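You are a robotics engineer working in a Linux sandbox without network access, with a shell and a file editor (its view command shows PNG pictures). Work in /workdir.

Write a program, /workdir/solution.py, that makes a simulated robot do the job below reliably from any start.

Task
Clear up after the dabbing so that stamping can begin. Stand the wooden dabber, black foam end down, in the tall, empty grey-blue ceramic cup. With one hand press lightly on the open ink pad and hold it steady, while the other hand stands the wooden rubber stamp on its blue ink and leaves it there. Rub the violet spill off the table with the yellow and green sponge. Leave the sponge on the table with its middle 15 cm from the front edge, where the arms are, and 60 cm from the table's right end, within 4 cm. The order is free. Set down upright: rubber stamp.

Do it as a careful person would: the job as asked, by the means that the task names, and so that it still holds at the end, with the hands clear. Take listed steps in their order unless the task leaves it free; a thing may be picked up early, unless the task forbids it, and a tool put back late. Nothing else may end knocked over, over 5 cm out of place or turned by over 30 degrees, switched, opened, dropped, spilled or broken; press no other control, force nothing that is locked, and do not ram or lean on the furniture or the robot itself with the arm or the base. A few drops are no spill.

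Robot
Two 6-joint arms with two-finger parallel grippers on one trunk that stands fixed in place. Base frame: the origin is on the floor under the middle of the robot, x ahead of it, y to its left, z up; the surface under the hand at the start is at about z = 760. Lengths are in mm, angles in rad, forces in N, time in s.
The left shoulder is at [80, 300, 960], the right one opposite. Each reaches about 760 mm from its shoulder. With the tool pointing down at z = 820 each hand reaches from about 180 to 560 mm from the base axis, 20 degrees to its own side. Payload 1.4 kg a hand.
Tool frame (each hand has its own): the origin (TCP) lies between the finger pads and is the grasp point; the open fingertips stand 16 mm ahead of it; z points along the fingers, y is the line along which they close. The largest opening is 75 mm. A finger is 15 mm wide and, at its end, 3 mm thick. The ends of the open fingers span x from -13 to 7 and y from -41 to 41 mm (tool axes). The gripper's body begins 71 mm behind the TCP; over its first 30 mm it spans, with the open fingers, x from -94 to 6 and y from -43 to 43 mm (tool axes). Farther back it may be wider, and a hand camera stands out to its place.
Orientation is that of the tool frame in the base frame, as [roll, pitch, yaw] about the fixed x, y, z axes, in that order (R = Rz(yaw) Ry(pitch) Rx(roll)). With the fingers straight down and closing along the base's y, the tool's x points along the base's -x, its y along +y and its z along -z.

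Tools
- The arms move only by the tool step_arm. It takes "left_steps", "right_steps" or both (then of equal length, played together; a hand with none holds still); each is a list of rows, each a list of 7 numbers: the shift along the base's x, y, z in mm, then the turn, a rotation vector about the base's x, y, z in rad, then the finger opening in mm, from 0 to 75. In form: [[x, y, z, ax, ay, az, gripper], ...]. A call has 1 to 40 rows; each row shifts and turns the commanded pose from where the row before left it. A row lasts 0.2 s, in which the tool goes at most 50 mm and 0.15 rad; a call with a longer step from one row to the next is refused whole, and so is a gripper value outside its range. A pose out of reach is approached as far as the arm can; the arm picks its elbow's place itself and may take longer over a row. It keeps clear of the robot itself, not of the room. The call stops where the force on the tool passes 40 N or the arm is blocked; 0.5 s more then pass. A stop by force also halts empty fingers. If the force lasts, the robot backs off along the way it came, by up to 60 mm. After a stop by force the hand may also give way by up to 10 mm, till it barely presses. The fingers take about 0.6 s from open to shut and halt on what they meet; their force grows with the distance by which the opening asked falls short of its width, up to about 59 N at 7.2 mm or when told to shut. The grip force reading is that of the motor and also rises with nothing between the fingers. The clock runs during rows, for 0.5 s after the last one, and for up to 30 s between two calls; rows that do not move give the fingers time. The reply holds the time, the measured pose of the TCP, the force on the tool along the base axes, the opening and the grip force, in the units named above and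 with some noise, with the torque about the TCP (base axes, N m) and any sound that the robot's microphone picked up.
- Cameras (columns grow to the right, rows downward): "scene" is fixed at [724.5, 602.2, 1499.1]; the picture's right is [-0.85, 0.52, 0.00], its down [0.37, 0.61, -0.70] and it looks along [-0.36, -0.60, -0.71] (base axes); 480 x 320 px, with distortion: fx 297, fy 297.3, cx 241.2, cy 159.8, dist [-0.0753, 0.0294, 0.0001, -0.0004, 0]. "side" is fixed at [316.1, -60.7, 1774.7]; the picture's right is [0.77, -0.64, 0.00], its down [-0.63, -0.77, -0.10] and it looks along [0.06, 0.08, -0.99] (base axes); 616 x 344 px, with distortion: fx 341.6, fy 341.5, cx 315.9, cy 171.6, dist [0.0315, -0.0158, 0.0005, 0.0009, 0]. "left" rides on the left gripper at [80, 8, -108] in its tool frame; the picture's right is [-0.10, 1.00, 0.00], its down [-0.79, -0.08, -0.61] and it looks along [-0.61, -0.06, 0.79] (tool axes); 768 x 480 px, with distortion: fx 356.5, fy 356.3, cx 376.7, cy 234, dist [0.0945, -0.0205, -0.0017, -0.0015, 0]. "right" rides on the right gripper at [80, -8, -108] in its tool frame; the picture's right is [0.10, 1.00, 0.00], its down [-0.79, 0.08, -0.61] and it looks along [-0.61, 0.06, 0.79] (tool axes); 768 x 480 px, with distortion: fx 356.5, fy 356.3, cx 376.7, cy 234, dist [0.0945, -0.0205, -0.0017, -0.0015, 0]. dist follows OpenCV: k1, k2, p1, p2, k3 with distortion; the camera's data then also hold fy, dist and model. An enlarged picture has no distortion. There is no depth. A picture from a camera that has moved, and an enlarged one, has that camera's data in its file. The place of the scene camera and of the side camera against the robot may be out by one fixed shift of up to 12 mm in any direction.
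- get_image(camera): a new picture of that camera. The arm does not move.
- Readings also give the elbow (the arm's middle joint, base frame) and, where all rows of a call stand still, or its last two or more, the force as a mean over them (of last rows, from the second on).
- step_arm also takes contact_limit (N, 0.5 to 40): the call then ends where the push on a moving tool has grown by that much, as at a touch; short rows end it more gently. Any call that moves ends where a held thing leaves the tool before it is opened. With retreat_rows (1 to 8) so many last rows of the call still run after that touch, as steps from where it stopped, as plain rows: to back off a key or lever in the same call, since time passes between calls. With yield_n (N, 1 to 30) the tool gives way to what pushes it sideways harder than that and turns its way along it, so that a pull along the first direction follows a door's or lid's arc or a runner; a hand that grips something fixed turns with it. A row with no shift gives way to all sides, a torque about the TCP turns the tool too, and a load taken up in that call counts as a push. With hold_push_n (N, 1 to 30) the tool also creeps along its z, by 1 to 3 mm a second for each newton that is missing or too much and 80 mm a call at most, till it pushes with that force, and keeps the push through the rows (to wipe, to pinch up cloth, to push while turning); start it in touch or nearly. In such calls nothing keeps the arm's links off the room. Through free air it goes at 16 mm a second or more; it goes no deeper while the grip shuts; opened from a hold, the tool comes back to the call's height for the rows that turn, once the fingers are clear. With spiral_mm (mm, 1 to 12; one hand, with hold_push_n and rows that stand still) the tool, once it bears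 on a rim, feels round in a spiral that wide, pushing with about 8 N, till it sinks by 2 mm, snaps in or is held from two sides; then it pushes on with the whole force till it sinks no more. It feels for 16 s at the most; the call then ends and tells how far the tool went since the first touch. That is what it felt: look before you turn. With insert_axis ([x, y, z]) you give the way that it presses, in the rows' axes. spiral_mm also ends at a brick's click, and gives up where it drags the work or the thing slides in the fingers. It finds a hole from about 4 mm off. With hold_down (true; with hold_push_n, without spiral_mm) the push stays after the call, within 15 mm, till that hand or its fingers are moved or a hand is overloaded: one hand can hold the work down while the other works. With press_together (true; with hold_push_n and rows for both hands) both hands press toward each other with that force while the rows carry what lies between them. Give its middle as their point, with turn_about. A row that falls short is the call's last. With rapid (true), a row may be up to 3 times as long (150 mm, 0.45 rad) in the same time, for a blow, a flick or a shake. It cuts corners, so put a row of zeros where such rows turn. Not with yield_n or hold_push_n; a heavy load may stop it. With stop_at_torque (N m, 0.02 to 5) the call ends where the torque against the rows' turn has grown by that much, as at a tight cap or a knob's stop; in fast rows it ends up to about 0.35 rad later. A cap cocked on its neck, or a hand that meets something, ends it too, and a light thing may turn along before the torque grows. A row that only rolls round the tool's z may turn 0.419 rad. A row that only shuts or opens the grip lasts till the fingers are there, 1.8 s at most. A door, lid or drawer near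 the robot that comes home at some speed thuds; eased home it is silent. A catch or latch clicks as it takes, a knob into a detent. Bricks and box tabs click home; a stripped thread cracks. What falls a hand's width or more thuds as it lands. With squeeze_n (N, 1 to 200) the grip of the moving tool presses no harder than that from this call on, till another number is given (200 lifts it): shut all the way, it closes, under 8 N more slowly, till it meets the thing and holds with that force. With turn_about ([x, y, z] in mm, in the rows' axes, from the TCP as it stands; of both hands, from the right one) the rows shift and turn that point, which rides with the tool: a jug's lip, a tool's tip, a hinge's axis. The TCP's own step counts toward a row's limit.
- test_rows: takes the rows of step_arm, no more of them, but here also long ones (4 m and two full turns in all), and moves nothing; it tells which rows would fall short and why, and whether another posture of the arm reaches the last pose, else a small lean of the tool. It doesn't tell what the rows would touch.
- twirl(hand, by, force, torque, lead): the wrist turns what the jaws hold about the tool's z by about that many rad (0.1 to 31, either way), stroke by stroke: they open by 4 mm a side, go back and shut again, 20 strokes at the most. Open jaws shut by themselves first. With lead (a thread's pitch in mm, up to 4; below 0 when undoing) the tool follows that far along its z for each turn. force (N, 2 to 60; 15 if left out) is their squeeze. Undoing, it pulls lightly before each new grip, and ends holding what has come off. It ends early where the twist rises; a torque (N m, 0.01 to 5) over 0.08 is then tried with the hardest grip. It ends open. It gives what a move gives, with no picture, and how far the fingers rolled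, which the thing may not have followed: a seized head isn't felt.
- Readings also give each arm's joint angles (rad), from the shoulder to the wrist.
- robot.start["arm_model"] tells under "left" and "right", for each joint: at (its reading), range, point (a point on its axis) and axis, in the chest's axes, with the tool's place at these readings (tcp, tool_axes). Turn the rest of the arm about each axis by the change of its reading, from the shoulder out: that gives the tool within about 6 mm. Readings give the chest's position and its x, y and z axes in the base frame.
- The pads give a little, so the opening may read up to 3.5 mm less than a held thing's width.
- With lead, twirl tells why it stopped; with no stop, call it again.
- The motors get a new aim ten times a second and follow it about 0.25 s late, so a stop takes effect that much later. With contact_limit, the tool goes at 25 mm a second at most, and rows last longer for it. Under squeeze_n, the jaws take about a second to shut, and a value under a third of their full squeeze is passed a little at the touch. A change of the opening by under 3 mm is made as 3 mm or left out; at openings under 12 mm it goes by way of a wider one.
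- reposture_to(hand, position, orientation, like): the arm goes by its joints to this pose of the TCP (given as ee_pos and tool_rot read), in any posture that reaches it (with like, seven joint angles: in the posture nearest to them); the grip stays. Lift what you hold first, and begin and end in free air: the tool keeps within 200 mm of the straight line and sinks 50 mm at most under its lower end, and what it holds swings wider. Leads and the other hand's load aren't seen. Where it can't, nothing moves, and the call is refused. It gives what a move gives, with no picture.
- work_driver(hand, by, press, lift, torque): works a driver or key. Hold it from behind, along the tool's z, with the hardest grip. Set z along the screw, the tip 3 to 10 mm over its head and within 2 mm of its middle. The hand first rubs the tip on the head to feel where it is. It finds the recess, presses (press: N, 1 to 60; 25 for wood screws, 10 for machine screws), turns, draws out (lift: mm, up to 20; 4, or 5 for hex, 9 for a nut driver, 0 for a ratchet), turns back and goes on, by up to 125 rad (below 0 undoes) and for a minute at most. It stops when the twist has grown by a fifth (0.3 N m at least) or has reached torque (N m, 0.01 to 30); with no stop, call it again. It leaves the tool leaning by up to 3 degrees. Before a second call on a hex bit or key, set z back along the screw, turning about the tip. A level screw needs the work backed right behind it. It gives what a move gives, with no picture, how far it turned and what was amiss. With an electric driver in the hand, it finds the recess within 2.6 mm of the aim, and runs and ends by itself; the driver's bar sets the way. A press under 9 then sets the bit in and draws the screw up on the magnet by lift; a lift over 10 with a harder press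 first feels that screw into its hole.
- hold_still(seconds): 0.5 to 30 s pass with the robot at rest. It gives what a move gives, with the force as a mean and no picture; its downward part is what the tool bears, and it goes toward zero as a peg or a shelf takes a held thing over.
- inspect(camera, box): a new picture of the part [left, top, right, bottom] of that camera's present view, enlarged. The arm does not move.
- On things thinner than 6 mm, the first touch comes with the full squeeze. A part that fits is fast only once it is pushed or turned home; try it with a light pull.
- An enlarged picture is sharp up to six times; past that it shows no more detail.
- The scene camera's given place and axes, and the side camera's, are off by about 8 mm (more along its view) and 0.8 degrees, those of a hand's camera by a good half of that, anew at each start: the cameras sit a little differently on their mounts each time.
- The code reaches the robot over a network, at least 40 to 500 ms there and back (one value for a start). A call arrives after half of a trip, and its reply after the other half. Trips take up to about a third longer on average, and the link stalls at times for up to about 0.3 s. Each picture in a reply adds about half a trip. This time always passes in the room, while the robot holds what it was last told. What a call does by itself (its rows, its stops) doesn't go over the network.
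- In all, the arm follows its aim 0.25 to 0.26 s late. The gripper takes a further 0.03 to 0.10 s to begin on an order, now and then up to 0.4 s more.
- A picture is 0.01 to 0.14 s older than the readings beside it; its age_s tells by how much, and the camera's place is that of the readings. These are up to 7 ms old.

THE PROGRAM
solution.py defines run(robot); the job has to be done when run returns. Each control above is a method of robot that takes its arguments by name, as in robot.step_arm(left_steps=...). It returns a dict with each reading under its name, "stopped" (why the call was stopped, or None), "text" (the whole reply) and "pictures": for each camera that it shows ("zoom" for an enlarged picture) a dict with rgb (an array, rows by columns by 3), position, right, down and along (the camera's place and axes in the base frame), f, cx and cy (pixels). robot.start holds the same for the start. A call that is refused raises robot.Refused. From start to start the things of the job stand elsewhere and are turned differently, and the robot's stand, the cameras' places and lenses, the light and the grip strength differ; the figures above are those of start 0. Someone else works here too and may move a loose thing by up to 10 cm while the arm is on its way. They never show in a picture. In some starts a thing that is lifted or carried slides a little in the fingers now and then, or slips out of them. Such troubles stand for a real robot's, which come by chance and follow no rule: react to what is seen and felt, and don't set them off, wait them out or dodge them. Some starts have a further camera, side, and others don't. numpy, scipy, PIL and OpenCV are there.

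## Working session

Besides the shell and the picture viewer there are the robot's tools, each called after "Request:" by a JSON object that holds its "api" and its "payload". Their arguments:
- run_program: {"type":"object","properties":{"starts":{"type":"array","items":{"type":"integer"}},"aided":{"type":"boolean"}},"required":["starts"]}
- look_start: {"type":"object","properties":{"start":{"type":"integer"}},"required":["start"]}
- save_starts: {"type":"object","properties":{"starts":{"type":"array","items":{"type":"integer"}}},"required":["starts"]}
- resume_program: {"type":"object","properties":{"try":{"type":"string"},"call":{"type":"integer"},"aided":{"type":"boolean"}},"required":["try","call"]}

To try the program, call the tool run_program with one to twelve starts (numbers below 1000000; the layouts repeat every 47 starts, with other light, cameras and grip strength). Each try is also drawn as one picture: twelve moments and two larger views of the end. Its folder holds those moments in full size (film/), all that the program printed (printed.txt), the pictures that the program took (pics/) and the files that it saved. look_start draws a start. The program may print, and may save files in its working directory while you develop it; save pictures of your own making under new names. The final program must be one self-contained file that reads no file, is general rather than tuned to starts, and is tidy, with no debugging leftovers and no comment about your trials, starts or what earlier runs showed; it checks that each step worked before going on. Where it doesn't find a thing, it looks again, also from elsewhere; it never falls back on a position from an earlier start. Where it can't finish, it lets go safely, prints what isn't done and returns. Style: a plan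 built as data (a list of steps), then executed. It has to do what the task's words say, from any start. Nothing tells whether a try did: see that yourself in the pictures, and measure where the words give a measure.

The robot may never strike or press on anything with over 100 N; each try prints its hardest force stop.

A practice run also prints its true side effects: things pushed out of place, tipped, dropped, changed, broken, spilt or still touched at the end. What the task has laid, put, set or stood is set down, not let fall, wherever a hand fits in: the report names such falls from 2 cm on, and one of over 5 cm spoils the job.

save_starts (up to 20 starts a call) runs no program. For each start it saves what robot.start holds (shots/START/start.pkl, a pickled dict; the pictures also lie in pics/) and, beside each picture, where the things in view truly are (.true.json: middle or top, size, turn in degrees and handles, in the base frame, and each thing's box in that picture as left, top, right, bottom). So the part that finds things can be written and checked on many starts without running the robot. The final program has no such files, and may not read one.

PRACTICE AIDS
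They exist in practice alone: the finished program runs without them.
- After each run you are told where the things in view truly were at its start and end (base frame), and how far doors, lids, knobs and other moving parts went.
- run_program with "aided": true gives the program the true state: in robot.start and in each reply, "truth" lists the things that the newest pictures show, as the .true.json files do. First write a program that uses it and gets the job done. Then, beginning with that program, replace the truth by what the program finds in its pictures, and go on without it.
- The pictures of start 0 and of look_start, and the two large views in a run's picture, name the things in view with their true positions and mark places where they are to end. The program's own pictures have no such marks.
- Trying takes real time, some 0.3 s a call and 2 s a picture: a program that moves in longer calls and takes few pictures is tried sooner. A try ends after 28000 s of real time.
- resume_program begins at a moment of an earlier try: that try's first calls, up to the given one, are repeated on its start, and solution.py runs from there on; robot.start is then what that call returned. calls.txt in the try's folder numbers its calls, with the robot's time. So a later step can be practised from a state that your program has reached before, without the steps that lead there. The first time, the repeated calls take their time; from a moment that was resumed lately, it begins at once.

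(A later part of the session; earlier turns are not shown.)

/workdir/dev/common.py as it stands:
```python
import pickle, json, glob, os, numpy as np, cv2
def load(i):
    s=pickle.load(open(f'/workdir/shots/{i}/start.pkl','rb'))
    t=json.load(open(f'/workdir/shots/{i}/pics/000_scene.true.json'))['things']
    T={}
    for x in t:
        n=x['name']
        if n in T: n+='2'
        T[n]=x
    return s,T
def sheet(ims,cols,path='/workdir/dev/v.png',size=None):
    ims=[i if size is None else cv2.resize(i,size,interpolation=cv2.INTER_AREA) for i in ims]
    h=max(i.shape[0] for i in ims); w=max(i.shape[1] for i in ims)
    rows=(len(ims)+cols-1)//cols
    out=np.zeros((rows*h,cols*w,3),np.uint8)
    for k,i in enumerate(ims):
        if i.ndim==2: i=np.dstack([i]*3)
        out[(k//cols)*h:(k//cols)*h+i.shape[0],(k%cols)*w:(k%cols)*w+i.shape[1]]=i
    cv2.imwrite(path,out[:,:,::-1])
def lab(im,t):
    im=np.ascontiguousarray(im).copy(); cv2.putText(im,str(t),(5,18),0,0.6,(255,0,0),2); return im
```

Request:
{"api": "run_program", "payload": {"starts": [32,12,18,22,2,4,5,7], "aided": true}}

```text
start 32: the program ran to its end; ended at 362 s after 250 calls; force stops 0; side effects: none; picture: runs/018_start32/film.png
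truly, at the start (base frame, mm): varnish dabber middle [412.0, 108.0, 810.0], turned -154.0 degrees; brush pot middle [650.0, -59.0, 807.0], turned -160.0 degrees; rubber stamp middle [529.0, 196.0, 799.0], turned 63.0 degrees; ink pad middle [717.0, 121.0, 768.0], turned -20.0 degrees; ink pad top [704.0, 87.0, 774.0], turned -20.0 degrees; sponge middle [431.0, -225.0, 776.0]; craft table top [788.0, -50.0, 760.0], turned -90.0 degrees; paint rag middle [737.0, -466.0, 761.0], its own corners [[656.0, -399.0, 761.0], [675.0, -546.0, 763.0], [817.0, -531.0, 767.0], [804.0, -386.0, 762.0]], 100% lying open; yellow wide brush middle [760.0, 409.0, 765.0], turned 3.0 degrees; turntable plate middle [800.0, 280.0, 801.0], turned to -0.0 degrees (shut 0.0, open 360.0); paint palette middle [794.0, -247.0, 765.0], turned -89.0 degrees; painting turntable middle [800.0, 280.0, 776.0], turned -90.0 degrees; old silver disc middle [740.0, 530.0, 761.0], turned -78.0 degrees
truly, at the end (base frame, mm): varnish dabber middle [656.0, -54.0, 816.0], turned 169.0 degrees; brush pot middle [649.0, -60.0, 807.0], turned -160.0 degrees; rubber stamp middle [525.0, 114.0, 799.0], turned 2.0 degrees; ink pad middle [719.0, 122.0, 768.0], turned -20.0 degrees; ink pad top [706.0, 89.0, 774.0], turned -20.0 degrees; sponge middle [544.0, -220.0, 776.0]; craft table top [788.0, -50.0, 760.0], turned -90.0 degrees
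truly, parts that move: turntable plate turns from 0 (shut) to 360 (open) degrees: -0 at the start, -0 to -0 on the way, -0 at the end; brown flat brush bristles turns from 0 (shut) to 65 (open) degrees: 0.2 at the start, 0.2 to 0.2 on the way, 0.2 at the end; red liner brush bristles turns from 0 (shut) to 65 (open) degrees: 0.8 at the start, 0.8 to 0.8 on the way, 0.8 at the end; yellow wide brush bristles turns from 0 (shut) to 65 (open) degrees: 0.3 at the start, 0.3 to 0.3 on the way, 0.3 at the end
stand the stamp on the held pad: the stamp cannot be brought to its place as it is held
stand the stamp on the held pad: the pad cannot be held while the stamp is stood on it
stand the stamp on the held pad: the pad cannot be held while the stamp is stood on it
stand the stamp on the held pad: the pad cannot be held while the stamp is stood on it
stand the stamp on the held pad: the pad cannot be held while the stamp is stood on it
rub the spill off: the sponge is out of reach
rub the spill off: the sponge is out of reach
rub the spill off: the sponge is out of reach
rub the spill off: the left hand cannot get a view
rub the spill off: the sponge is out of reach
rub the spill off: the left hand cannot get a view
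not done: stand the stamp on the held pad
not done: rub the spill off

start 12: the program ran to its end; ended at 375 s after 259 calls; force stops 1, the hardest at 40 N; side effects: none; picture: runs/018_start12/film.png
truly, at the start (base frame, mm): varnish dabber middle [487.0, 25.0, 810.0], turned 165.0 degrees; brush pot middle [610.0, -8.0, 807.0], turned 140.0 degrees; rubber stamp middle [462.0, 368.0, 799.0], turned -63.0 degrees; ink pad middle [703.0, 116.0, 768.0], turned -93.0 degrees; ink pad top [667.0, 118.0, 774.0], turned -93.0 degrees; sponge middle [465.0, -198.0, 776.0]; craft table top [738.0, -50.0, 760.0], turned -90.0 degrees; paint rag middle [687.0, -466.0, 761.0], its own corners [[606.0, -399.0, 761.0], [625.0, -546.0, 763.0], [767.0, -531.0, 767.0], [754.0, -386.0, 762.0]], 100% lying open; yellow wide brush middle [710.0, 409.0, 765.0], turned 3.0 degrees; turntable plate middle [750.0, 280.0, 801.0], turned to -0.0 degrees (shut 0.0, open 360.0); painting turntable middle [750.0, 280.0, 776.0], turned -90.0 degrees; paint palette middle [744.0, -247.0, 765.0], turned -89.0 degrees; old silver disc middle [690.0, 530.0, 761.0], turned -78.0 degrees; yellow wide brush bristles middle [803.0, 414.0, 766.0], turned to 0.3 degrees (shut 0.0, open 65.0); rinse jar middle [820.0, -415.0, 805.0], turned -90.0 degrees
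truly, at the end (base frame, mm): varnish dabber middle [614.0, -11.0, 816.0], turned 141.0 degrees; brush pot middle [610.0, -7.0, 807.0], turned 141.0 degrees; rubber stamp middle [668.0, 116.0, 813.0], turned -94.0 degrees; ink pad middle [702.0, 115.0, 768.0], turned -94.0 degrees; ink pad top [667.0, 117.0, 774.0], turned -94.0 degrees; sponge middle [487.0, -241.0, 776.0]; craft table top [738.0, -50.0, 760.0], turned -90.0 degrees
truly, parts that move: turntable plate turns from 0 (shut) to 360 (open) degrees: -0 at the start, -0 to -0 on the way, -0 at the end; yellow wide brush bristles turns from 0 (shut) to 65 (open) degrees: 0.3 at the start, 0.3 to 0.3 on the way, 0.3 at the end; brown flat brush bristles turns from 0 (shut) to 65 (open) degrees: 0.2 at the start, 0.2 to 0.2 on the way, 0.2 at the end; red liner brush bristles turns from 0 (shut) to 65 (open) degrees: 0.8 at the start, 0.8 to 0.8 on the way, 0.8 at the end
rub the spill off: the right arm was stopped: stopped in row 2 (right hand): the force on the tool passed its limit at 40 N (the readings are from after the stop); the commanded pose is now the measured one

start 18: the program ran to its end; ended at 281 s after 202 calls; force stops 0; side effects: none; picture: runs/018_start18/film.png
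truly, at the start (base frame, mm): varnish dabber middle [455.0, 115.0, 810.0], turned 61.0 degrees; brush pot middle [666.0, -85.0, 807.0], turned 39.0 degrees; rubber stamp middle [634.0, 291.0, 799.0], turned 77.0 degrees; ink pad middle [689.0, 78.0, 768.0], turned 104.0 degrees; ink pad top [724.0, 87.0, 774.0], turned 104.0 degrees; sponge middle [579.0, -205.0, 776.0]; craft table top [788.0, -100.0, 760.0], turned -90.0 degrees; yellow wide brush middle [760.0, 359.0, 765.0], turned 3.0 degrees; old silver disc middle [740.0, 480.0, 761.0], turned -78.0 degrees; paint palette middle [794.0, -297.0, 765.0], turned -89.0 degrees; turntable plate middle [800.0, 230.0, 801.0], turned to -0.0 degrees (shut 0.0, open 360.0); paint rag middle [737.0, -516.0, 761.0], its own corners [[656.0, -449.0, 761.0], [675.0, -596.0, 763.0], [817.0, -581.0, 767.0], [804.0, -436.0, 762.0]], 100% lying open; painting turntable middle [800.0, 230.0, 776.0], turned -90.0 degrees
truly, at the end (base frame, mm): varnish dabber middle [670.0, -82.0, 816.0], turned 64.0 degrees; brush pot middle [665.0, -84.0, 807.0], turned 40.0 degrees; rubber stamp middle [714.0, 88.0, 813.0], turned 102.0 degrees; ink pad middle [688.0, 79.0, 768.0], turned 104.0 degrees; ink pad top [723.0, 87.0, 774.0], turned 104.0 degrees; sponge middle [545.0, -309.0, 776.0]; craft table top [788.0, -100.0, 760.0], turned -90.0 degrees
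truly, parts that move: turntable plate turns from 0 (shut) to 360 (open) degrees: -0 at the start, -0 to -0 on the way, -0 at the end; brown flat brush bristles turns from 0 (shut) to 65 (open) degrees: 0.2 at the start, 0.2 to 0.2 on the way, 0.2 at the end; yellow wide brush bristles turns from 0 (shut) to 65 (open) degrees: 0.3 at the start, 0.3 to 0.3 on the way, 0.3 at the end; red liner brush bristles turns from 0 (shut) to 65 (open) degrees: 0.8 at the start, 0.8 to 0.8 on the way, 0.8 at the end; blue round brush bristles turns from 0 (shut) to 65 (open) degrees: 0.3 at the start, 0.3 to 0.3 on the way, 0.3 at the end

start 22: the program ran to its end; ended at 340 s after 218 calls; force stops 2, the hardest at 40 N; side effects: none; picture: runs/018_start22/film.png
truly, at the start (base frame, mm): varnish dabber middle [460.0, -3.0, 810.0], turned 116.0 degrees; brush pot middle [510.0, -134.0, 807.0], turned 7.0 degrees; rubber stamp middle [443.0, 300.0, 799.0], turned 125.0 degrees; ink pad middle [591.0, 44.0, 768.0], turned -39.0 degrees; ink pad top [568.0, 16.0, 774.0], turned -39.0 degrees; sponge middle [327.0, -246.0, 776.0]; craft table top [688.0, -100.0, 760.0], turned -90.0 degrees; yellow wide brush middle [660.0, 359.0, 765.0], turned 3.0 degrees; paint palette middle [694.0, -297.0, 765.0], turned -89.0 degrees; turntable plate middle [700.0, 230.0, 801.0], turned to -0.0 degrees (shut 0.0, open 360.0); old silver disc middle [640.0, 480.0, 761.0], turned -78.0 degrees; painting turntable middle [700.0, 230.0, 776.0], turned -90.0 degrees; paint rag middle [637.0, -516.0, 761.0], its own corners [[556.0, -449.0, 761.0], [575.0, -596.0, 763.0], [717.0, -581.0, 767.0], [704.0, -436.0, 762.0]], 100% lying open; yellow wide brush bristles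 middle [753.0, 364.0, 766.0], turned to 0.3 degrees (shut 0.0, open 65.0); half-painted disc middle [746.0, -119.0, 761.0], turned 12.0 degrees; sanding block middle [650.0, 610.0, 775.0], turned -5.0 degrees
truly, at the end (base frame, mm): varnish dabber middle [517.0, -130.0, 816.0], turned 110.0 degrees; brush pot middle [515.0, -130.0, 807.0], turned 0.0 degrees; rubber stamp middle [583.0, 24.0, 813.0], turned 138.0 degrees; ink pad middle [606.0, 49.0, 768.0], turned -43.0 degrees; ink pad top [581.0, 22.0, 774.0], turned -43.0 degrees; sponge middle [436.0, -303.0, 776.0]; craft table top [688.0, -100.0, 760.0], turned -90.0 degrees; yellow wide brush middle [660.0, 359.0, 765.0], turned 3.0 degrees; old silver disc middle [640.0, 480.0, 761.0], turned -78.0 degrees
truly, parts that move: turntable plate turns from 0 (shut) to 360 (open) degrees: -0 at the start, -0 to -0 on the way, -0 at the end; yellow wide brush bristles turns from 0 (shut) to 65 (open) degrees: 0.3 at the start, 0.3 to 0.3 on the way, 0.3 at the end; brown flat brush bristles turns from 0 (shut) to 65 (open) degrees: 0.2 at the start, 0.2 to 0.2 on the way, 0.2 at the end; red liner brush bristles turns from 0 (shut) to 65 (open) degrees: 0.8 at the start, 0.8 to 0.8 on the way, 0.8 at the end
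stand the stamp on the held pad: the left arm was stopped: stopped in row 1 (left hand): the force on the tool passed its limit at 40 N (the readings are from after the stop); the commanded pose is now the measured one

start 2: the program ran to its end; ended at 298 s after 178 calls; force stops 1, the hardest at 40 N; side effects: none; picture: runs/018_start2/film.png
truly, at the start (base frame, mm): varnish dabber middle [497.0, 54.0, 810.0], turned -128.0 degrees; brush pot middle [561.0, -89.0, 807.0], turned 97.0 degrees; rubber stamp middle [470.0, 362.0, 799.0], turned -8.0 degrees; ink pad middle [624.0, 77.0, 768.0], turned -144.0 degrees; ink pad top [603.0, 106.0, 774.0], turned -144.0 degrees; sponge middle [468.0, -255.0, 776.0]; craft table top [738.0, -50.0, 760.0], turned -90.0 degrees; paint rag middle [687.0, -466.0, 761.0], its own corners [[606.0, -399.0, 761.0], [625.0, -546.0, 763.0], [767.0, -531.0, 767.0], [754.0, -386.0, 762.0]], 100% lying open; yellow wide brush middle [710.0, 409.0, 765.0], turned 3.0 degrees; turntable plate middle [750.0, 280.0, 801.0], turned to -0.0 degrees (shut 0.0, open 360.0); paint palette middle [744.0, -247.0, 765.0], turned -89.0 degrees; painting turntable middle [750.0, 280.0, 776.0], turned -90.0 degrees; old silver disc middle [690.0, 530.0, 761.0], turned -78.0 degrees; yellow wide brush bristles middle [803.0, 414.0, 766.0], turned to 0.3 degrees (shut 0.0, open 65.0); rinse jar middle [820.0, -415.0, 805.0], turned -90.0 degrees
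truly, at the end (base frame, mm): varnish dabber middle [565.0, -84.0, 816.0], turned -111.0 degrees; brush pot middle [563.0, -89.0, 807.0], turned 100.0 degrees; rubber stamp middle [604.0, 111.0, 813.0], turned 38.0 degrees; ink pad middle [628.0, 79.0, 768.0], turned -144.0 degrees; ink pad top [606.0, 108.0, 774.0], turned -144.0 degrees; sponge middle [496.0, -248.0, 776.0]; craft table top [738.0, -50.0, 760.0], turned -90.0 degrees
truly, parts that move: turntable plate turns from 0 (shut) to 360 (open) degrees: -0 at the start, -0 to -0 on the way, -0 at the end; yellow wide brush bristles turns from 0 (shut) to 65 (open) degrees: 0.3 at the start, 0.3 to 0.3 on the way, 0.3 at the end; brown flat brush bristles turns from 0 (shut) to 65 (open) degrees: 0.2 at the start, 0.2 to 0.2 on the way, 0.2 at the end; red liner brush bristles turns from 0 (shut) to 65 (open) degrees: 0.8 at the start, 0.8 to 0.8 on the way, 0.8 at the end; blue round brush bristles turns from 0 (shut) to 65 (open) degrees: 0.3 at the start, 0.3 to 0.3 on the way, 0.3 at the end
rub the spill off: the right arm was stopped: stopped in row 2 (right hand): the force on the tool passed its limit at 40 N (the readings are from after the stop); the commanded pose is now the measured one

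start 4: the program ran to its end; ended at 265 s after 192 calls; force stops 0; side effects: none; picture: runs/018_start4/film.png
truly, at the start (base frame, mm): varnish dabber middle [448.0, -5.0, 810.0], turned -51.0 degrees; brush pot middle [605.0, -88.0, 807.0], turned -129.0 degrees; rubber stamp middle [487.0, 327.0, 799.0], turned 169.0 degrees; ink pad middle [577.0, 186.0, 768.0], turned 92.0 degrees; ink pad top [613.0, 187.0, 774.0], turned 92.0 degrees; sponge middle [512.0, -209.0, 776.0]; craft table top [738.0, -100.0, 760.0], turned -90.0 degrees; yellow wide brush middle [710.0, 359.0, 765.0], turned 3.0 degrees; paint palette middle [744.0, -297.0, 765.0], turned -89.0 degrees; old silver disc middle [690.0, 480.0, 761.0], turned -78.0 degrees; turntable plate middle [750.0, 230.0, 801.0], turned to -0.0 degrees (shut 0.0, open 360.0); painting turntable middle [750.0, 230.0, 776.0], turned -90.0 degrees; paint rag middle [687.0, -516.0, 761.0], its own corners [[606.0, -449.0, 761.0], [625.0, -596.0, 763.0], [767.0, -581.0, 767.0], [754.0, -436.0, 762.0]], 100% lying open; yellow wide brush bristles middle [803.0, 364.0, 766.0], turned to 0.3 degrees (shut 0.0, open 65.0); sanding block middle [700.0, 610.0, 775.0], turned -5.0 degrees
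truly, at the end (base frame, mm): varnish dabber middle [606.0, -86.0, 816.0], turned -46.0 degrees; brush pot middle [605.0, -88.0, 807.0], turned -129.0 degrees; rubber stamp middle [611.0, 196.0, 813.0], turned 96.0 degrees; ink pad middle [580.0, 189.0, 768.0], turned 93.0 degrees; ink pad top [616.0, 191.0, 774.0], turned 93.0 degrees; sponge middle [490.0, -311.0, 776.0]; craft table top [738.0, -100.0, 760.0], turned -90.0 degrees
truly, parts that move: turntable plate turns from 0 (shut) to 360 (open) degrees: -0 at the start, -0 to -0 on the way, -0 at the end; yellow wide brush bristles turns from 0 (shut) to 65 (open) degrees: 0.3 at the start, 0.3 to 0.3 on the way, 0.3 at the end; brown flat brush bristles turns from 0 (shut) to 65 (open) degrees: 0.2 at the start, 0.2 to 0.2 on the way, 0.2 at the end

start 5: the program ran to its end; ended at 365 s after 213 calls; force stops 0; side effects: none; picture: runs/018_start5/film.png
truly, at the start (base frame, mm): varnish dabber middle [429.0, 142.0, 810.0], turned 17.0 degrees; brush pot middle [566.0, -17.0, 807.0], turned -171.0 degrees; rubber stamp middle [545.0, 365.0, 799.0], turned -37.0 degrees; ink pad middle [630.0, 130.0, 768.0], turned -31.0 degrees; ink pad top [611.0, 99.0, 774.0], turned -31.0 degrees; sponge middle [513.0, -170.0, 776.0]; craft table top [738.0, 0.0, 760.0], turned -90.0 degrees; paint rag middle [687.0, -416.0, 761.0], its own corners [[606.0, -349.0, 761.0], [625.0, -496.0, 763.0], [767.0, -481.0, 767.0], [754.0, -336.0, 762.0]], 100% lying open; turntable plate middle [750.0, 330.0, 801.0], turned to -0.0 degrees (shut 0.0, open 360.0); yellow wide brush middle [710.0, 459.0, 765.0], turned 3.0 degrees; painting turntable middle [750.0, 330.0, 776.0], turned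 -90.0 degrees; paint palette middle [744.0, -197.0, 765.0], turned -89.0 degrees; old silver disc middle [690.0, 580.0, 761.0], turned -78.0 degrees; rinse jar middle [820.0, -365.0, 805.0], turned -90.0 degrees
truly, at the end (base frame, mm): varnish dabber middle [567.0, -15.0, 816.0], turned 43.0 degrees; brush pot middle [566.0, -17.0, 807.0], turned -170.0 degrees; rubber stamp middle [604.0, 102.0, 813.0], turned -31.0 degrees; ink pad middle [625.0, 130.0, 768.0], turned -31.0 degrees; ink pad top [606.0, 99.0, 774.0], turned -31.0 degrees; sponge middle [489.0, -206.0, 776.0]; craft table top [738.0, 0.0, 760.0], turned -90.0 degrees
truly, parts that move: turntable plate turns from 0 (shut) to 360 (open) degrees: -0 at the start, -0 to -0 on the way, -0 at the end; brown flat brush bristles turns from 0 (shut) to 65 (open) degrees: 0.2 at the start, 0.2 to 0.2 on the way, 0.2 at the end; yellow wide brush bristles turns from 0 (shut) to 65 (open) degrees: 0.3 at the start, 0.3 to 0.3 on the way, 0.3 at the end; red liner brush bristles turns from 0 (shut) to 65 (open) degrees: 0.8 at the start, 0.8 to 0.8 on the way, 0.8 at the end; blue round brush bristles turns from 0 (shut) to 65 (open) degrees: 0.3 at the start, 0.3 to 0.3 on the way, 0.3 at the end

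start 7: the program ran to its end; ended at 282 s after 192 calls; force stops 0; side effects: none; picture: runs/018_start7/film.png
truly, at the start (base frame, mm): varnish dabber middle [431.0, 207.0, 810.0], turned 42.0 degrees; brush pot middle [606.0, -90.0, 807.0], turned -69.0 degrees; rubber stamp middle [695.0, 203.0, 799.0], turned -121.0 degrees; ink pad middle [652.0, 41.0, 768.0], turned 87.0 degrees; ink pad top [688.0, 39.0, 774.0], turned 87.0 degrees; sponge middle [502.0, -310.0, 776.0]; craft table top [788.0, -50.0, 760.0], turned -90.0 degrees; paint rag middle [737.0, -466.0, 761.0], its own corners [[656.0, -399.0, 761.0], [675.0, -546.0, 763.0], [817.0, -531.0, 767.0], [804.0, -386.0, 762.0]], 100% lying open; yellow wide brush middle [760.0, 409.0, 765.0], turned 3.0 degrees; turntable plate middle [800.0, 280.0, 801.0], turned to -0.0 degrees (shut 0.0, open 360.0); paint palette middle [794.0, -247.0, 765.0], turned -89.0 degrees; painting turntable middle [800.0, 280.0, 776.0], turned -90.0 degrees; old silver disc middle [740.0, 530.0, 761.0], turned -78.0 degrees
truly, at the end (base frame, mm): varnish dabber middle [607.0, -88.0, 816.0], turned 48.0 degrees; brush pot middle [604.0, -90.0, 807.0], turned -67.0 degrees; rubber stamp middle [696.0, 41.0, 813.0], turned -98.0 degrees; ink pad middle [661.0, 45.0, 768.0], turned 85.0 degrees; ink pad top [697.0, 41.0, 774.0], turned 85.0 degrees; sponge middle [534.0, -251.0, 776.0]; craft table top [788.0, -50.0, 760.0], turned -90.0 degrees
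truly, parts that move: turntable plate turns from 0 (shut) to 360 (open) degrees: -0 at the start, -0 to -0 on the way, -0 at the end; brown flat brush bristles turns from 0 (shut) to 65 (open) degrees: 0.2 at the start, 0.2 to 0.2 on the way, 0.2 at the end; yellow wide brush bristles turns from 0 (shut) to 65 (open) degrees: 0.3 at the start, 0.3 to 0.3 on the way, 0.3 at the end; red liner brush bristles turns from 0 (shut) to 65 (open) degrees: 0.8 at the start, 0.8 to 0.8 on the way, 0.8 at the end
rub the spill off: the right arm was stopped: stopped in row 8 (right hand): the arm was blocked (hand on something outside); the commanded pose is now the measured one
```

```bash
cd /workdir/runs; for s in 12 2 7 22; do echo "== $s"; n=$(grep -n -m1 -E "passed its limit|blocked" 018_start$s/log.txt | cut -d: -f1); sed -n "1,$((n+1))p" 018_start$s/log.txt | grep -v " sight " | tail -9 | sed "s/{'hold_push_n': /{/; s/, 'insert_axis': .0, 0, -1.//" | cut -c1-175; done
```

```text
== 12
 203.9 #144   r 1 [0 0 0] -> [474.2 -51.6 790.7] F [-0.8 -0.1  0.2] w 38.4 9.6 {'seconds': 1.0}  
 205.8 #145   r 6 [ -3.1 -37.2   0. ] -> [480.6 -78.4 787. ] F [0.9 2.9 3.1] w 38.1 8.8 {1.5}  
 206.9 #146   r 3 [ -8.9 -14.5   0. ] -> [479.8 -74.  792.7] F [-1.2  0.8  1.2] w 38.4 8.5 {1.5} stopped in row 3 (right hand): the held thing left the tool; the commanded pos
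 208.6 #147   l 1 [0 0 0] -> [269.  319.8 962.1] F [-0.3  0.3 -1.1] w 59.5 0.1 {'seconds': 1.0}  
 208.6 #147   r 1 [0 0 0] -> [479.9 -74.  792.7] F [-1.1  0.5  0.2] w 38.4 9.0 {'seconds': 1.0}  
 209.9 #148   r 3 [ -8.3 -18.4   0. ] -> [476.9 -87.7 789.6] F [ 4.8  3.6 -0.7] w 38.4 9.7 {1.5}  
 211.8 #149   r 6 [-7.  35.6  0. ] -> [476.2 -66.8 786.8] F [-4.4 -6.   8.3] w 38.4 9.3 {1.5}  
 213.1 #150   r 2 [-5.1 12.5  0. ] -> [476.2 -56.9 789.1] F [ 0.4 -1.1  0.5] w 38.4 9.1 {1.5} stopped in row 2 (right hand): the force on the tool passed its limit at 40 N (th
 214.8 #151   l 1 [0 0 0] -> [269.  319.8 962.1] F [ 0.7  0.7 -1.1] w 59.5 0.1 {'seconds': 1.0}  
== 2
 208.1 #123   r 8 [-16.9 -50.2   0. ] -> [454.3 -11.1 785.4] F [5.1 6.2 5.2] w 38.8 7.0 {1.5}  
 210.0 #124   r 5 [ -9.7 -33.3   0. ] -> [445.7 -29.  786.5] F [3.9 7.5 5.5] w 38.8 6.4 {1.5}  
 211.4 #125   r 3 [ -2.2 -18.7   0. ] -> [443.  -40.3 786.5] F [1.  7.3 7. ] w 38.8 6.1 {1.5}  
 212.7 #126   r 2 [ 0.3 -9.3  0. ] -> [442.4 -47.9 787. ] F [2.  8.3 6. ] w 38.8 5.9 {1.5}  
 215.0 #127   r 7 [-10.5 -47.    0. ] -> [436.  -95.4 786.4] F [0.1 8.2 6.4] w 38.4 5.1 {1.5}  
 216.7 #128   r 4 [24.9 -7.9  0. ] -> [440.6 -99.  787.2] F [-15.    7.7  17.8] w 38.4 4.3 {1.5}  
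 218.2 #129   r 3 [17.7 -3.5  0. ] -> [ 447.7 -110.4  788.1] F [-14.1   2.8  17.5] w 38.8 5.7 {1.5}  
 219.5 #130   r 2 [12.3  6.4  0. ] -> [ 462.3 -119.8  794.6] F [ 0.2  1.1 -0.2] w 39.1 7.2 {1.5} stopped in row 2 (right hand): the force on the tool passed its limit at 40 N 
 221.4 #131   l 1 [0 0 0] -> [259.8 316.2 968.3] F [-0.8  0.1  0.7] w 60.1 0.1 {'seconds': 1.0}  
== 7
 191.2 #131   r 5 [ 6.  32.8  0. ] -> [500.6 -88.6 771.3] F [-6.  -7.1  9.6] w 39.2 8.5 {1.5}  
 192.6 #132   r 4 [ 6.  25.6  0. ] -> [509.3 -55.  772.8] F [-4.3 -4.8  4.8] w 39.2 9.2 {1.5}  
 194.5 #133   r 6 [-1.6 39.2  0. ] -> [509.4 -12.3 773.5] F [-3.2 -4.7  4.2] w 39.2 9.4 {1.5}  
 195.8 #134   r 3 [-17.5  -3.9   0. ] -> [506.3 -10.6 771.9] F [5.7 0.8 2.4] w 39.2 9.2 {1.5}  
 196.9 #135   r 2 [-12.1  -4.7   0. ] -> [499.   -8.8 771. ] F [5.3 0.9 4.3] w 39.2 9.1 {1.5}  
 198.4 #136   r 4 [-22.8  -7.2   0. ] -> [486.5  -7.6 770.6] F [6.9 1.2 3.7] w 39.2 9.1 {1.5}  
 199.5 #137   r 2 [-8.6 -7.1  0. ] -> [481.6  -8.6 770.5] F [6.7 1.5 4.5] w 39.2 9.0 {1.5}  
 202.2 #138   r 8 [ -5.1 -50.2   0. ] -> [485.5 -12.9 779.7] F [1.  0.8 1. ] w 39.2 8.8 {1.5} stopped in row 8 (right hand): the arm was blocked (hand on something outside); t
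 203.9 #139   l 1 [0 0 0] -> [261.6 329.7 965.3] F [ 0.9 -0.5 -0.8] w 59.9 0.0 {'seconds': 1.0}  
== 22
  75.4 #55   l 5 [0. 0. 0.] -> [443.5 306.7 823. ] F [2.3 0.  0.9] w 29.6 33.8 {'squeeze_n': 35}  
  76.9 #56   l 4 [-0.3 -0.  39.6] -> [438.6 305.9 853.8] F [ 0.6  0.6 -3.6] w 29.6 33.8   
  79.8 #57   l 11 [ 181.5 -170.    30. ] -> [626.6 135.9 896.8] F [-13.5   3.   -3. ] w 29.6 33.6   
  80.7 #58   l 1 [ -6.5   0.  -13. ] -> [617.4 137.1 877.2] F [ 8.5 -1.2  2. ] w 29.6 33.5   
  80.7 #59 look 12 left pad 0.71 cam [-0.6  0.1 -0.2] [-0.2  2.  -1.9  4.8  0.7 -1.9] load 0.82 at [20.7  0.5 60.6] axis [-47.3  -2.8 -88.1] err [ -6.  -12.7  -5.8]
  83.8 #60   l 10 [ -35.3 -115.6   15.7] -> [580.7  23.1 895.3] F [ 0.7 -1.5 -0.7] w 29.6 34.3   
  83.8 #61 look 13 left None 0.00 cam [-0.7  1.8 -1.3] [-0.   2.3 -2.2  5.4  0.7 -1.6] load 0.83 at [19.4  0.5 63.7] axis [-45.3  -4.1 -89.1] err [ -4.3 -14.5  -8.8]
  86.0 #62   l 1 [ 4.9 -5.2  3.5] -> [565.5  30.6 851.8] F [ 4.2 -1.3 -3.8] w 29.6 33.7  stopped in row 1 (left hand): the force on the tool passed its limit at 40 N (the read
  87.7 #63   l 1 [0 0 0] -> [570.7  26.7 863.7] F [ 9.6 -4.9  0. ] w 29.6 33.1 {'seconds': 1.0}  
```

```bash
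cd /workdir/runs; grep -E "NOTE|look" 018_start32/log.txt | cut -c1-200 | sed -n '8,60p'
```

```text
  36.0 #31 look 5 right cup 0.79 cam [1.1 0.3 1.7] [-0.5  0.5 -0.6  1.8  0.3  2.9] load 0.71 at [71.   0.1 51. ] axis [-82.9  -0.1 -55.9] err [-0.5 -1.3  2.2]
  40.0 #34 look 6 right None 0.00 cam [0.6 0.1 0.9] [-0.5  0.5 -0.6  1.7  0.3  2.9] load 0.40 at [71.   0.1 51. ] axis [-82.9  -0.1 -55.9] err [-1.3  0.3  1.3]
  42.8 #36 look 7 right cup 0.00 cam [-0.2  0.  -0.5] [-0.5  0.4 -0.6  1.7  0.4  3. ] load 0.81 at [70.6  0.1 51.9] axis [-82.3  -0.  -56.8] err [-2.3  1.5  1.5]
  45.5 #38 look 8 right cup 0.00 cam [-0.3 -0.1 -0.8] [-0.5  0.5 -0.5  1.7  0.4  3.1] load 0.82 at [70.8  0.1 51.1] axis [-82.6  -0.  -56.4] err [-1.7 -0.6  0.6]
  55.9 #44 look 9 right cup 0.86 cam [ 1.8 -1.3  1.8] [-0.4  0.5 -0.9  1.9  0.3  3.2] load 0.65 at [70.8  0.1 51.1] axis [-82.6  -0.  -56.4] err [-1.2 -0.   2.8]
  59.3 #46 look 10 right None 0.00 cam [ 0.7 -0.6  0.8] [-0.4  0.5 -0.9  1.9  0.3  3.2] load 0.50 at [70.8  0.1 51.1] axis [-82.6  -0.  -56.4] err [-0.5 -2.5  3.2]
  61.9 #48 look 11 right cup 0.00 cam [-0.5  0.1 -0.9] [-0.3  0.6 -0.9  1.8  0.4  3.3] load 0.81 at [70.4  0.  52.1] axis [-82.    0.  -57.2] err [-2.8  2.8  1.6]
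  64.6 #50 look 12 right cup 0.00 cam [-0.7  0.1 -0.7] [-0.3  0.6 -0.8  1.9  0.5  3.4] load 0.71 at [70.4  0.  52.1] axis [-82.    0.  -57.2] err [-2.9  1.   0.3]
  74.9 #56 look 13 right cup 0.86 cam [ 1.5 -1.   1.4] [-0.3  0.6 -1.1  2.   0.3  3.4] load 0.65 at [70.4  0.  52.1] axis [-82.    0.  -57.2] err [-2.4  2.4  2.9]
  78.2 #58 look 14 right None 0.00 cam [ 0.6 -0.4  0.6] [-0.3  0.6 -1.1  2.   0.3  3.4] load 0.36 at [70.4  0.  52.1] axis [-82.    0.  -57.2] err [-0.9  0.7  3.3]
  92.6 #68 look 15 right cup 0.65 cam [ 0.6 -0.1 -0. ] [-0.3  0.8 -1.2  2.   0.4  3.5] 
  92.6 #68 NOTE wood in cup 132.93489635848974
  92.6 #68 NOTE STEP stand the stamp on the held pad
  96.7 #69 NOTE press right 0.5352636398421404 True [-58.5 -69.6  25.5]
 101.3 #71 look 16 right pad 0.98 cam [-0.3  1.5  0.4] [-0.2  0.8 -1.3  2.1  0.4  3.5] 
 104.7 #74 look 17 right None 0.00 cam [-0.2  1.3 -0.8] [-0.1  1.  -1.5  2.3  0.5  3.5] 
 109.4 #76 NOTE moved ink pad [4. 2. 0.] to [721. 123. 768.] tilt 0
 109.4 #76 NOTE pressed [ 1.3  0.9 -1.2]
 109.4 #76 NOTE hold -44.998080544241134 -61.42988454076209 15.150131875537 [-5.8, -3.4, 5.0]
 112.3 #77 NOTE moved ink pad [4. 2. 0.] to [725. 125. 768.] tilt 0
 112.3 #78 look 18 left stamp 0.92 cam [-0.3  2.1 -0.2] [ 0.2  1.6 -1.7  3.8  2.1 -0.1] 
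 115.5 #79 NOTE moved ink pad [3. 1. 0.] to [728. 126. 768.] tilt 0
 116.5 #81 look 19 left stamp 0.71 cam [ 1.7  2.  -0.3] [ 0.5  2.5 -2.8  5.   2.   0.3] 
 124.5 #86 NOTE moved rubber stamp [ 2. -3.  1.] to [531. 193. 800.] tilt 3
 131.9 #89 look 20 left pad 0.75 cam [ 0.2 -0.1 -0.1] [ 0.4  2.4 -2.8  5.3  2.   0. ] load 0.82 at [53.6  2.3 29.7] axis [-92.2  -6.  -38.2] err [-4.3  4.9 -3.8]
 131.9 #89 NOTE SETBACK the stamp cannot be brought to its place as it is held
 133.9 #90 NOTE moved ink pad [-9. -5.  0.] to [719. 122. 768.] tilt 0
 141.3 #95 look 21 left None 0.00 cam [-1.6 -1.  -0.1] [ 0.1  2.1 -2.2  5.4  1.6 -0.1] load 0.90 at [53.7  2.6 28.5] axis [-92.2  -5.5 -38.4] err [-10.    2.3  -3.2]
 146.1 #98 look 22 left None 0.00 cam [ 0.3  2.1 -1. ] [ 0.4  2.2 -2.4  5.7  1.7  0.1] load 0.82 at [54.1  3.2 27. ] axis [-92.6  -6.1 -37.2] err [-4.1  4.6  0.4]
 161.3 #106 NOTE CHECK FAILED
 161.3 #106 NOTE press left -9.0 True False
 161.3 #106 NOTE SETBACK the pad cannot be held while the stamp is stood on it
 161.3 #108 NOTE CHECK FAILED
 161.3 #108 NOTE press left -9.0 True False
 161.3 #108 NOTE SETBACK the pad cannot be held while the stamp is stood on it
 161.3 #110 NOTE CHECK FAILED
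 161.3 #110 NOTE press left -9.0 True False
 161.3 #110 NOTE SETBACK the pad cannot be held while the stamp is stood on it
 161.3 #112 NOTE CHECK FAILED
 161.3 #112 NOTE press left -9.0 True False
 161.3 #112 NOTE SETBACK the pad cannot be held while the stamp is stood on it
 161.3 #114 NOTE CHECK FAILED
 161.3 #114 NOTE STEP measure the table's right front corner
 161.3 #116 NOTE front 1123.1385555267334 [384.   -1.9 760. ] 0.6000000000000031
 161.3 #116 NOTE end scene 302.5820251464844 0.22182075545345015 [ 462.5 -815.6  760. ]
 161.3 #116 NOTE end side 0.0 -1.1368683772161603e-13 [ 462.5 -815.8  760. ]
 161.3 #116 NOTE corner (array([ 392.5, -816.3,  760. ]), array([ 536.3, -214.8,  760. ]))
 161.3 #116 NOTE STEP rub the spill off
 161.3 #118 NOTE stains scene [1692, 1608, 46804]
 161.3 #120 NOTE stains side [1656, 1560, 47640]
 171.8 #122 look 23 right None 0.00 cam [-0.2  0.2  0.4] [-0.   0.8 -1.2  2.2  0.4  3.4] 
 171.8 #122 NOTE stains right [1664, 1876, 42092]
 177.8 #125 look 24 right sponge 0.84 cam [ 0.6  2.2 -1. ] [-0.1  0.9 -1.3  2.   0.5  3.8] 
```

```bash
cd /workdir/runs; for s in 2 12 7; do echo "== $s"; sed -n '/NOTE rub/,/SETBACK/p' 018_start$s/log.txt | grep -v " sight \| l 1 \|seconds" | head -12 | sed "s/{'hold_push_n': /{/; s/, 'insert_axis': .0, 0, -1.//" | cut -c1-150; grep -E "look" 018_start$s/log.txt | grep -B1 -A3 -m1 "sponge" | cut -c1-200|tail -3; done; cat ../dev/looks.py
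```

```text
== 2
 163.5 #102 NOTE rub [0.  0.  0.  0.  0.  0.  0.  0.  0.  0.3 0.5 0.7 0.6 0.7 0.4 0.  0.  0.  0.  0.  0.  0.  0.  0. ]
 168.6 #103   r 17 [  7.4 193.2   9.9] -> [471.6 -57.9 840.6] F [-5.  -5.   1.5] w 38.8 7.0   
 169.7 #104   r 1 [-0.3  1.4 -7.5] -> [473.1 -55.3 835.8] F [-2.5 -1.4  0.5] w 38.8 7.9   
 171.5 #105   r 5 [ -1.6  -1.1 -32.3] -> [473.7 -54.3 806.5] F [-0.2  0.1  1.9] w 38.8 7.7   
 172.8 #106   r 1 [-2.2 -2.1 -3. ] -> [470.8 -56.8 801.4] F [ 0.8  1.8 -0.1] w 38.8 6.6   
 177.7 #107   r 20 [0. 0. 0.] -> [475.1 -54.6 789.1] F [-1.4 -0.9  5.6] w 39.1 8.3 {1.5}  
 179.4 #108   r 4 [ -9. -24.   0.] -> [474.7 -60.3 788.1] F [0.6 5.2 4.2] w 39.1 8.3 {1.5}  
 180.8 #109   r 3 [ -7.5 -15.9   0. ] -> [473.4 -65.2 787.9] F [0.9 5.7 3.5] w 39.1 7.9 {1.5}  
 182.1 #110   r 2 [ -6.5 -12.    0. ] -> [472.1 -74.3 787.4] F [1.4 6.2 3.9] w 39.1 8.3 {1.5}  
 184.2 #111   r 6 [ 5.6 39.1  0. ] -> [471.4 -64.2 785.1] F [-3.3 -3.4  7.5] w 39.1 8.4 {1.5}  
 185.8 #112   r 4 [ 5.3 25.1  0. ] -> [472.6 -57.9 784. ] F [-3.6 -7.4  7.6] w 39.1 8.5 {1.5}  
 187.3 #113   r 3 [ 4.4 20.1  0. ] -> [475.7 -39.3 785.2] F [-3.2 -6.6  6.2] w 39.1 8.8 {1.5}  
 155.3 #97 look 17 right sponge 0.58 cam [ 1.5  0.6 -1.3] [-1.5  1.4 -1.6  3.3  0.2  1.6] 
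 163.5 #102 look 18 right None 0.00 cam [ 1.4  0.5 -1.2] [-1.5  1.4 -1.6  3.3  0.2  1.6] load 0.54 at [17.7 -0.  15.6] axis [-71.6   0.  -69.8] err [-5.9 -5.8  3. ]
 224.4 #137 look 19 right None 0.00 cam [ 0.7  1.1 -1.3] [-1.5  1.5 -1.7  3.5  0.2  1.8] load 0.55 at [17.7 -0.  15.6] axis [-71.6   0.  -69.8] err [-4.9 -2.4  2.3]
== 12
 156.3 #118 NOTE rub [1.  1.  0.9 0.3 0.1 0.7 1.  1.  1.  0.8 0.  0.  0.  0.  0.  0.  0.  0.  0.  0.  1.  0.6 0.  0.4]
 159.2 #119   r 9 [ -4.2 149.9   2.4] -> [456.3 -51.3 828.2] F [-8.8 -5.8  0.1] w 38.4 9.1   
 160.1 #120   r 1 [-3.2  0.4 -7.3] -> [454.3 -51.7 823. ] F [-3.3 -2.1 -0.1] w 38.4 9.2   
 161.8 #121   r 5 [ -1.2   0.8 -32.2] -> [455.5 -50.8 793.9] F [-1.1 -0.7  3.3] w 38.4 8.7   
 166.5 #122   r 20 [0. 0. 0.] -> [456.3 -49.7 778.6] F [-2.6 -1.8  3.6] w 38.4 9.8 {1.5}  
 167.8 #123   r 3 [-3.2 20.4  0. ] -> [455.3 -40.5 777.3] F [-5.7 -6.7  4.8] w 38.4 9.6 {1.5}  
 168.9 #124   r 2 [-1.8  9.5  0. ] -> [454.8 -29.7 777.7] F [-2.8 -4.   3.7] w 38.4 9.3 {1.5}  
 171.2 #125   r 7 [ -1.5 -43.2   0. ] -> [458.2 -34.2 780.4] F [-0.9 -0.2  0.8] w 38.4 9.1 {1.5} stopped in row 7 (right hand): the held thing left th
 174.7 #127   r 5 [ -4.1 -33.1   0. ] -> [460.2 -38.9 782.4] F [-0.8 -0.4  0.7] w 38.4 9.0 {1.5} stopped in row 5 (right hand): the held thing left th
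 178.2 #129   r 5 [ -5.7 -29.    0. ] -> [460.9 -41.  784.1] F [-1.6 -1.5  0.5] w 38.4 9.0 {1.5} stopped in row 5 (right hand): the held thing left th
 181.6 #131   r 4 [ -6.4 -27.2   0. ] -> [461.8 -47.6 784.6] F [-1.8 -1.1  1.1] w 38.4 9.3 {1.5} stopped in row 4 (right hand): the held thing left th
 185.1 #133   r 6 [-8.5 39.8  0. ] -> [459.8 -21.1 781.9] F [-5.3 -6.1  4.6] w 38.4 9.6 {1.5}  
 144.0 #109 look 17 right sponge 1.00 cam [-1.2  1.1  0.3] [ 1.1 -0.3  0.4 -0.5 -1.7 -1.9] 
 156.3 #118 look 18 right None 0.00 cam [-1.1  1.   0.3] [ 1.1 -0.3  0.4 -0.5 -1.7 -1.9] load 0.55 at [ 1.6  0.  21.8] axis [-25.5  -0.  -96.7] err [-3.   2.7  0.4]
 216.4 #155 look 19 right None 0.00 cam [-0.3  0.3  0.1] [ 1.1 -0.2  0.4 -0.5 -1.7 -1.9] load 0.54 at [ 1.6  0.  21.8] axis [-25.5  -0.  -96.7] err [-4.6  3.   0.9]
== 7
 154.3 #113 NOTE rub [0.9 0.7 0.5 0.1 0.  0.1 0.1 0.  0.  0.  0.  0.  0.  0.  0.  0.  0.  0.  0.  0.  0.  0.6 0.7 0.9]
 158.9 #114   r 17 [ -5.6 252.7   8.3] -> [495.7 -59.9 829.7] F [-4.8 -4.1  1.5] w 37.7 8.5   
 159.8 #115   r 1 [ -3.9   1.4 -13.4] -> [493.9 -59.8 816.1] F [-0.3 -0.8  2. ] w 37.7 8.8   
 161.3 #116   r 4 [ -2.3   1.1 -29.9] -> [493.  -56.  788.3] F [1.3 0.  1.8] w 37.7 8.3   
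 166.0 #117   r 20 [0. 0. 0.] -> [496.7 -53.7 774.1] F [-3.2 -1.9  5. ] w 38.1 9.7 {1.5}  
 167.3 #118   r 3 [-5.  16.5  0. ] -> [496.2 -47.5 774.2] F [-3.9 -5.   6.1] w 38.1 9.2 {1.5}  
 168.4 #119   r 2 [-3.8  8.7  0. ] -> [495.1 -38.4 774.5] F [-2.  -5.6  4.5] w 38.1 9.1 {1.5}  
 170.5 #120   r 7 [ -3.3 -42.    0. ] -> [498.7 -46.6 771. ] F [0.5 4.6 5.2] w 38.1 9.4 {1.5}  
 172.2 #121   r 5 [ -5.7 -28.4   0. ] -> [498.3 -53.9 771.1] F [-1.6  5.6  6.1] w 37.7 7.6 {1.5}  
 173.7 #122   r 4 [ -5.3 -22.    0. ] -> [499.2 -73.2 771. ] F [1.8 7.8 3.4] w 37.7 8.1 {1.5}  
 176.2 #123   r 9 [-7.2 58.2  0. ] -> [494.2 -63.  770.1] F [-0.6 -4.6  6.2] w 38.1 9.7 {1.5}  
 178.0 #124   r 6 [-1.8 40.4  0. ] -> [486.8 -33.5 770.2] F [-1.7 -6.4  7.5] w 38.1 10.5 {1.5}  
 145.7 #107 look 17 right sponge 0.59 cam [0.5 1.9 1.1] [ 0.2 -0.7  0.4 -1.5 -0.9  0.9] 
 154.3 #113 look 18 right None 0.00 cam [0.4 1.7 1. ] [ 0.2 -0.7  0.4 -1.5 -0.9  0.9] load 0.41 at [15.5  0.  17.8] axis [-64.8  -0.  -76.2] err [1.  1.4 1.1]
 206.7 #144 look 19 right None 0.00 cam [0.2 0.6 0.3] [ 0.3 -0.6  0.2 -1.4 -0.9  0.9] load 0.39 at [15.5  0.  17.8] axis [-64.8  -0.  -76.2] err [3.2 1.5 1.2]
import sys,glob
from common import *
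fs=sorted(glob.glob('/workdir/runs/%s/look*.jpg'%sys.argv[1]))
if len(sys.argv)>2: fs=[fs[int(k)-1] for k in sys.argv[2:]]
n=len(fs); c=4 if n>6 else 3 if n>4 else 2
w=1536//c
sheet([cv2.imread(f)[:,:,::-1] for f in fs],c,size=(w,w*480//768))
```

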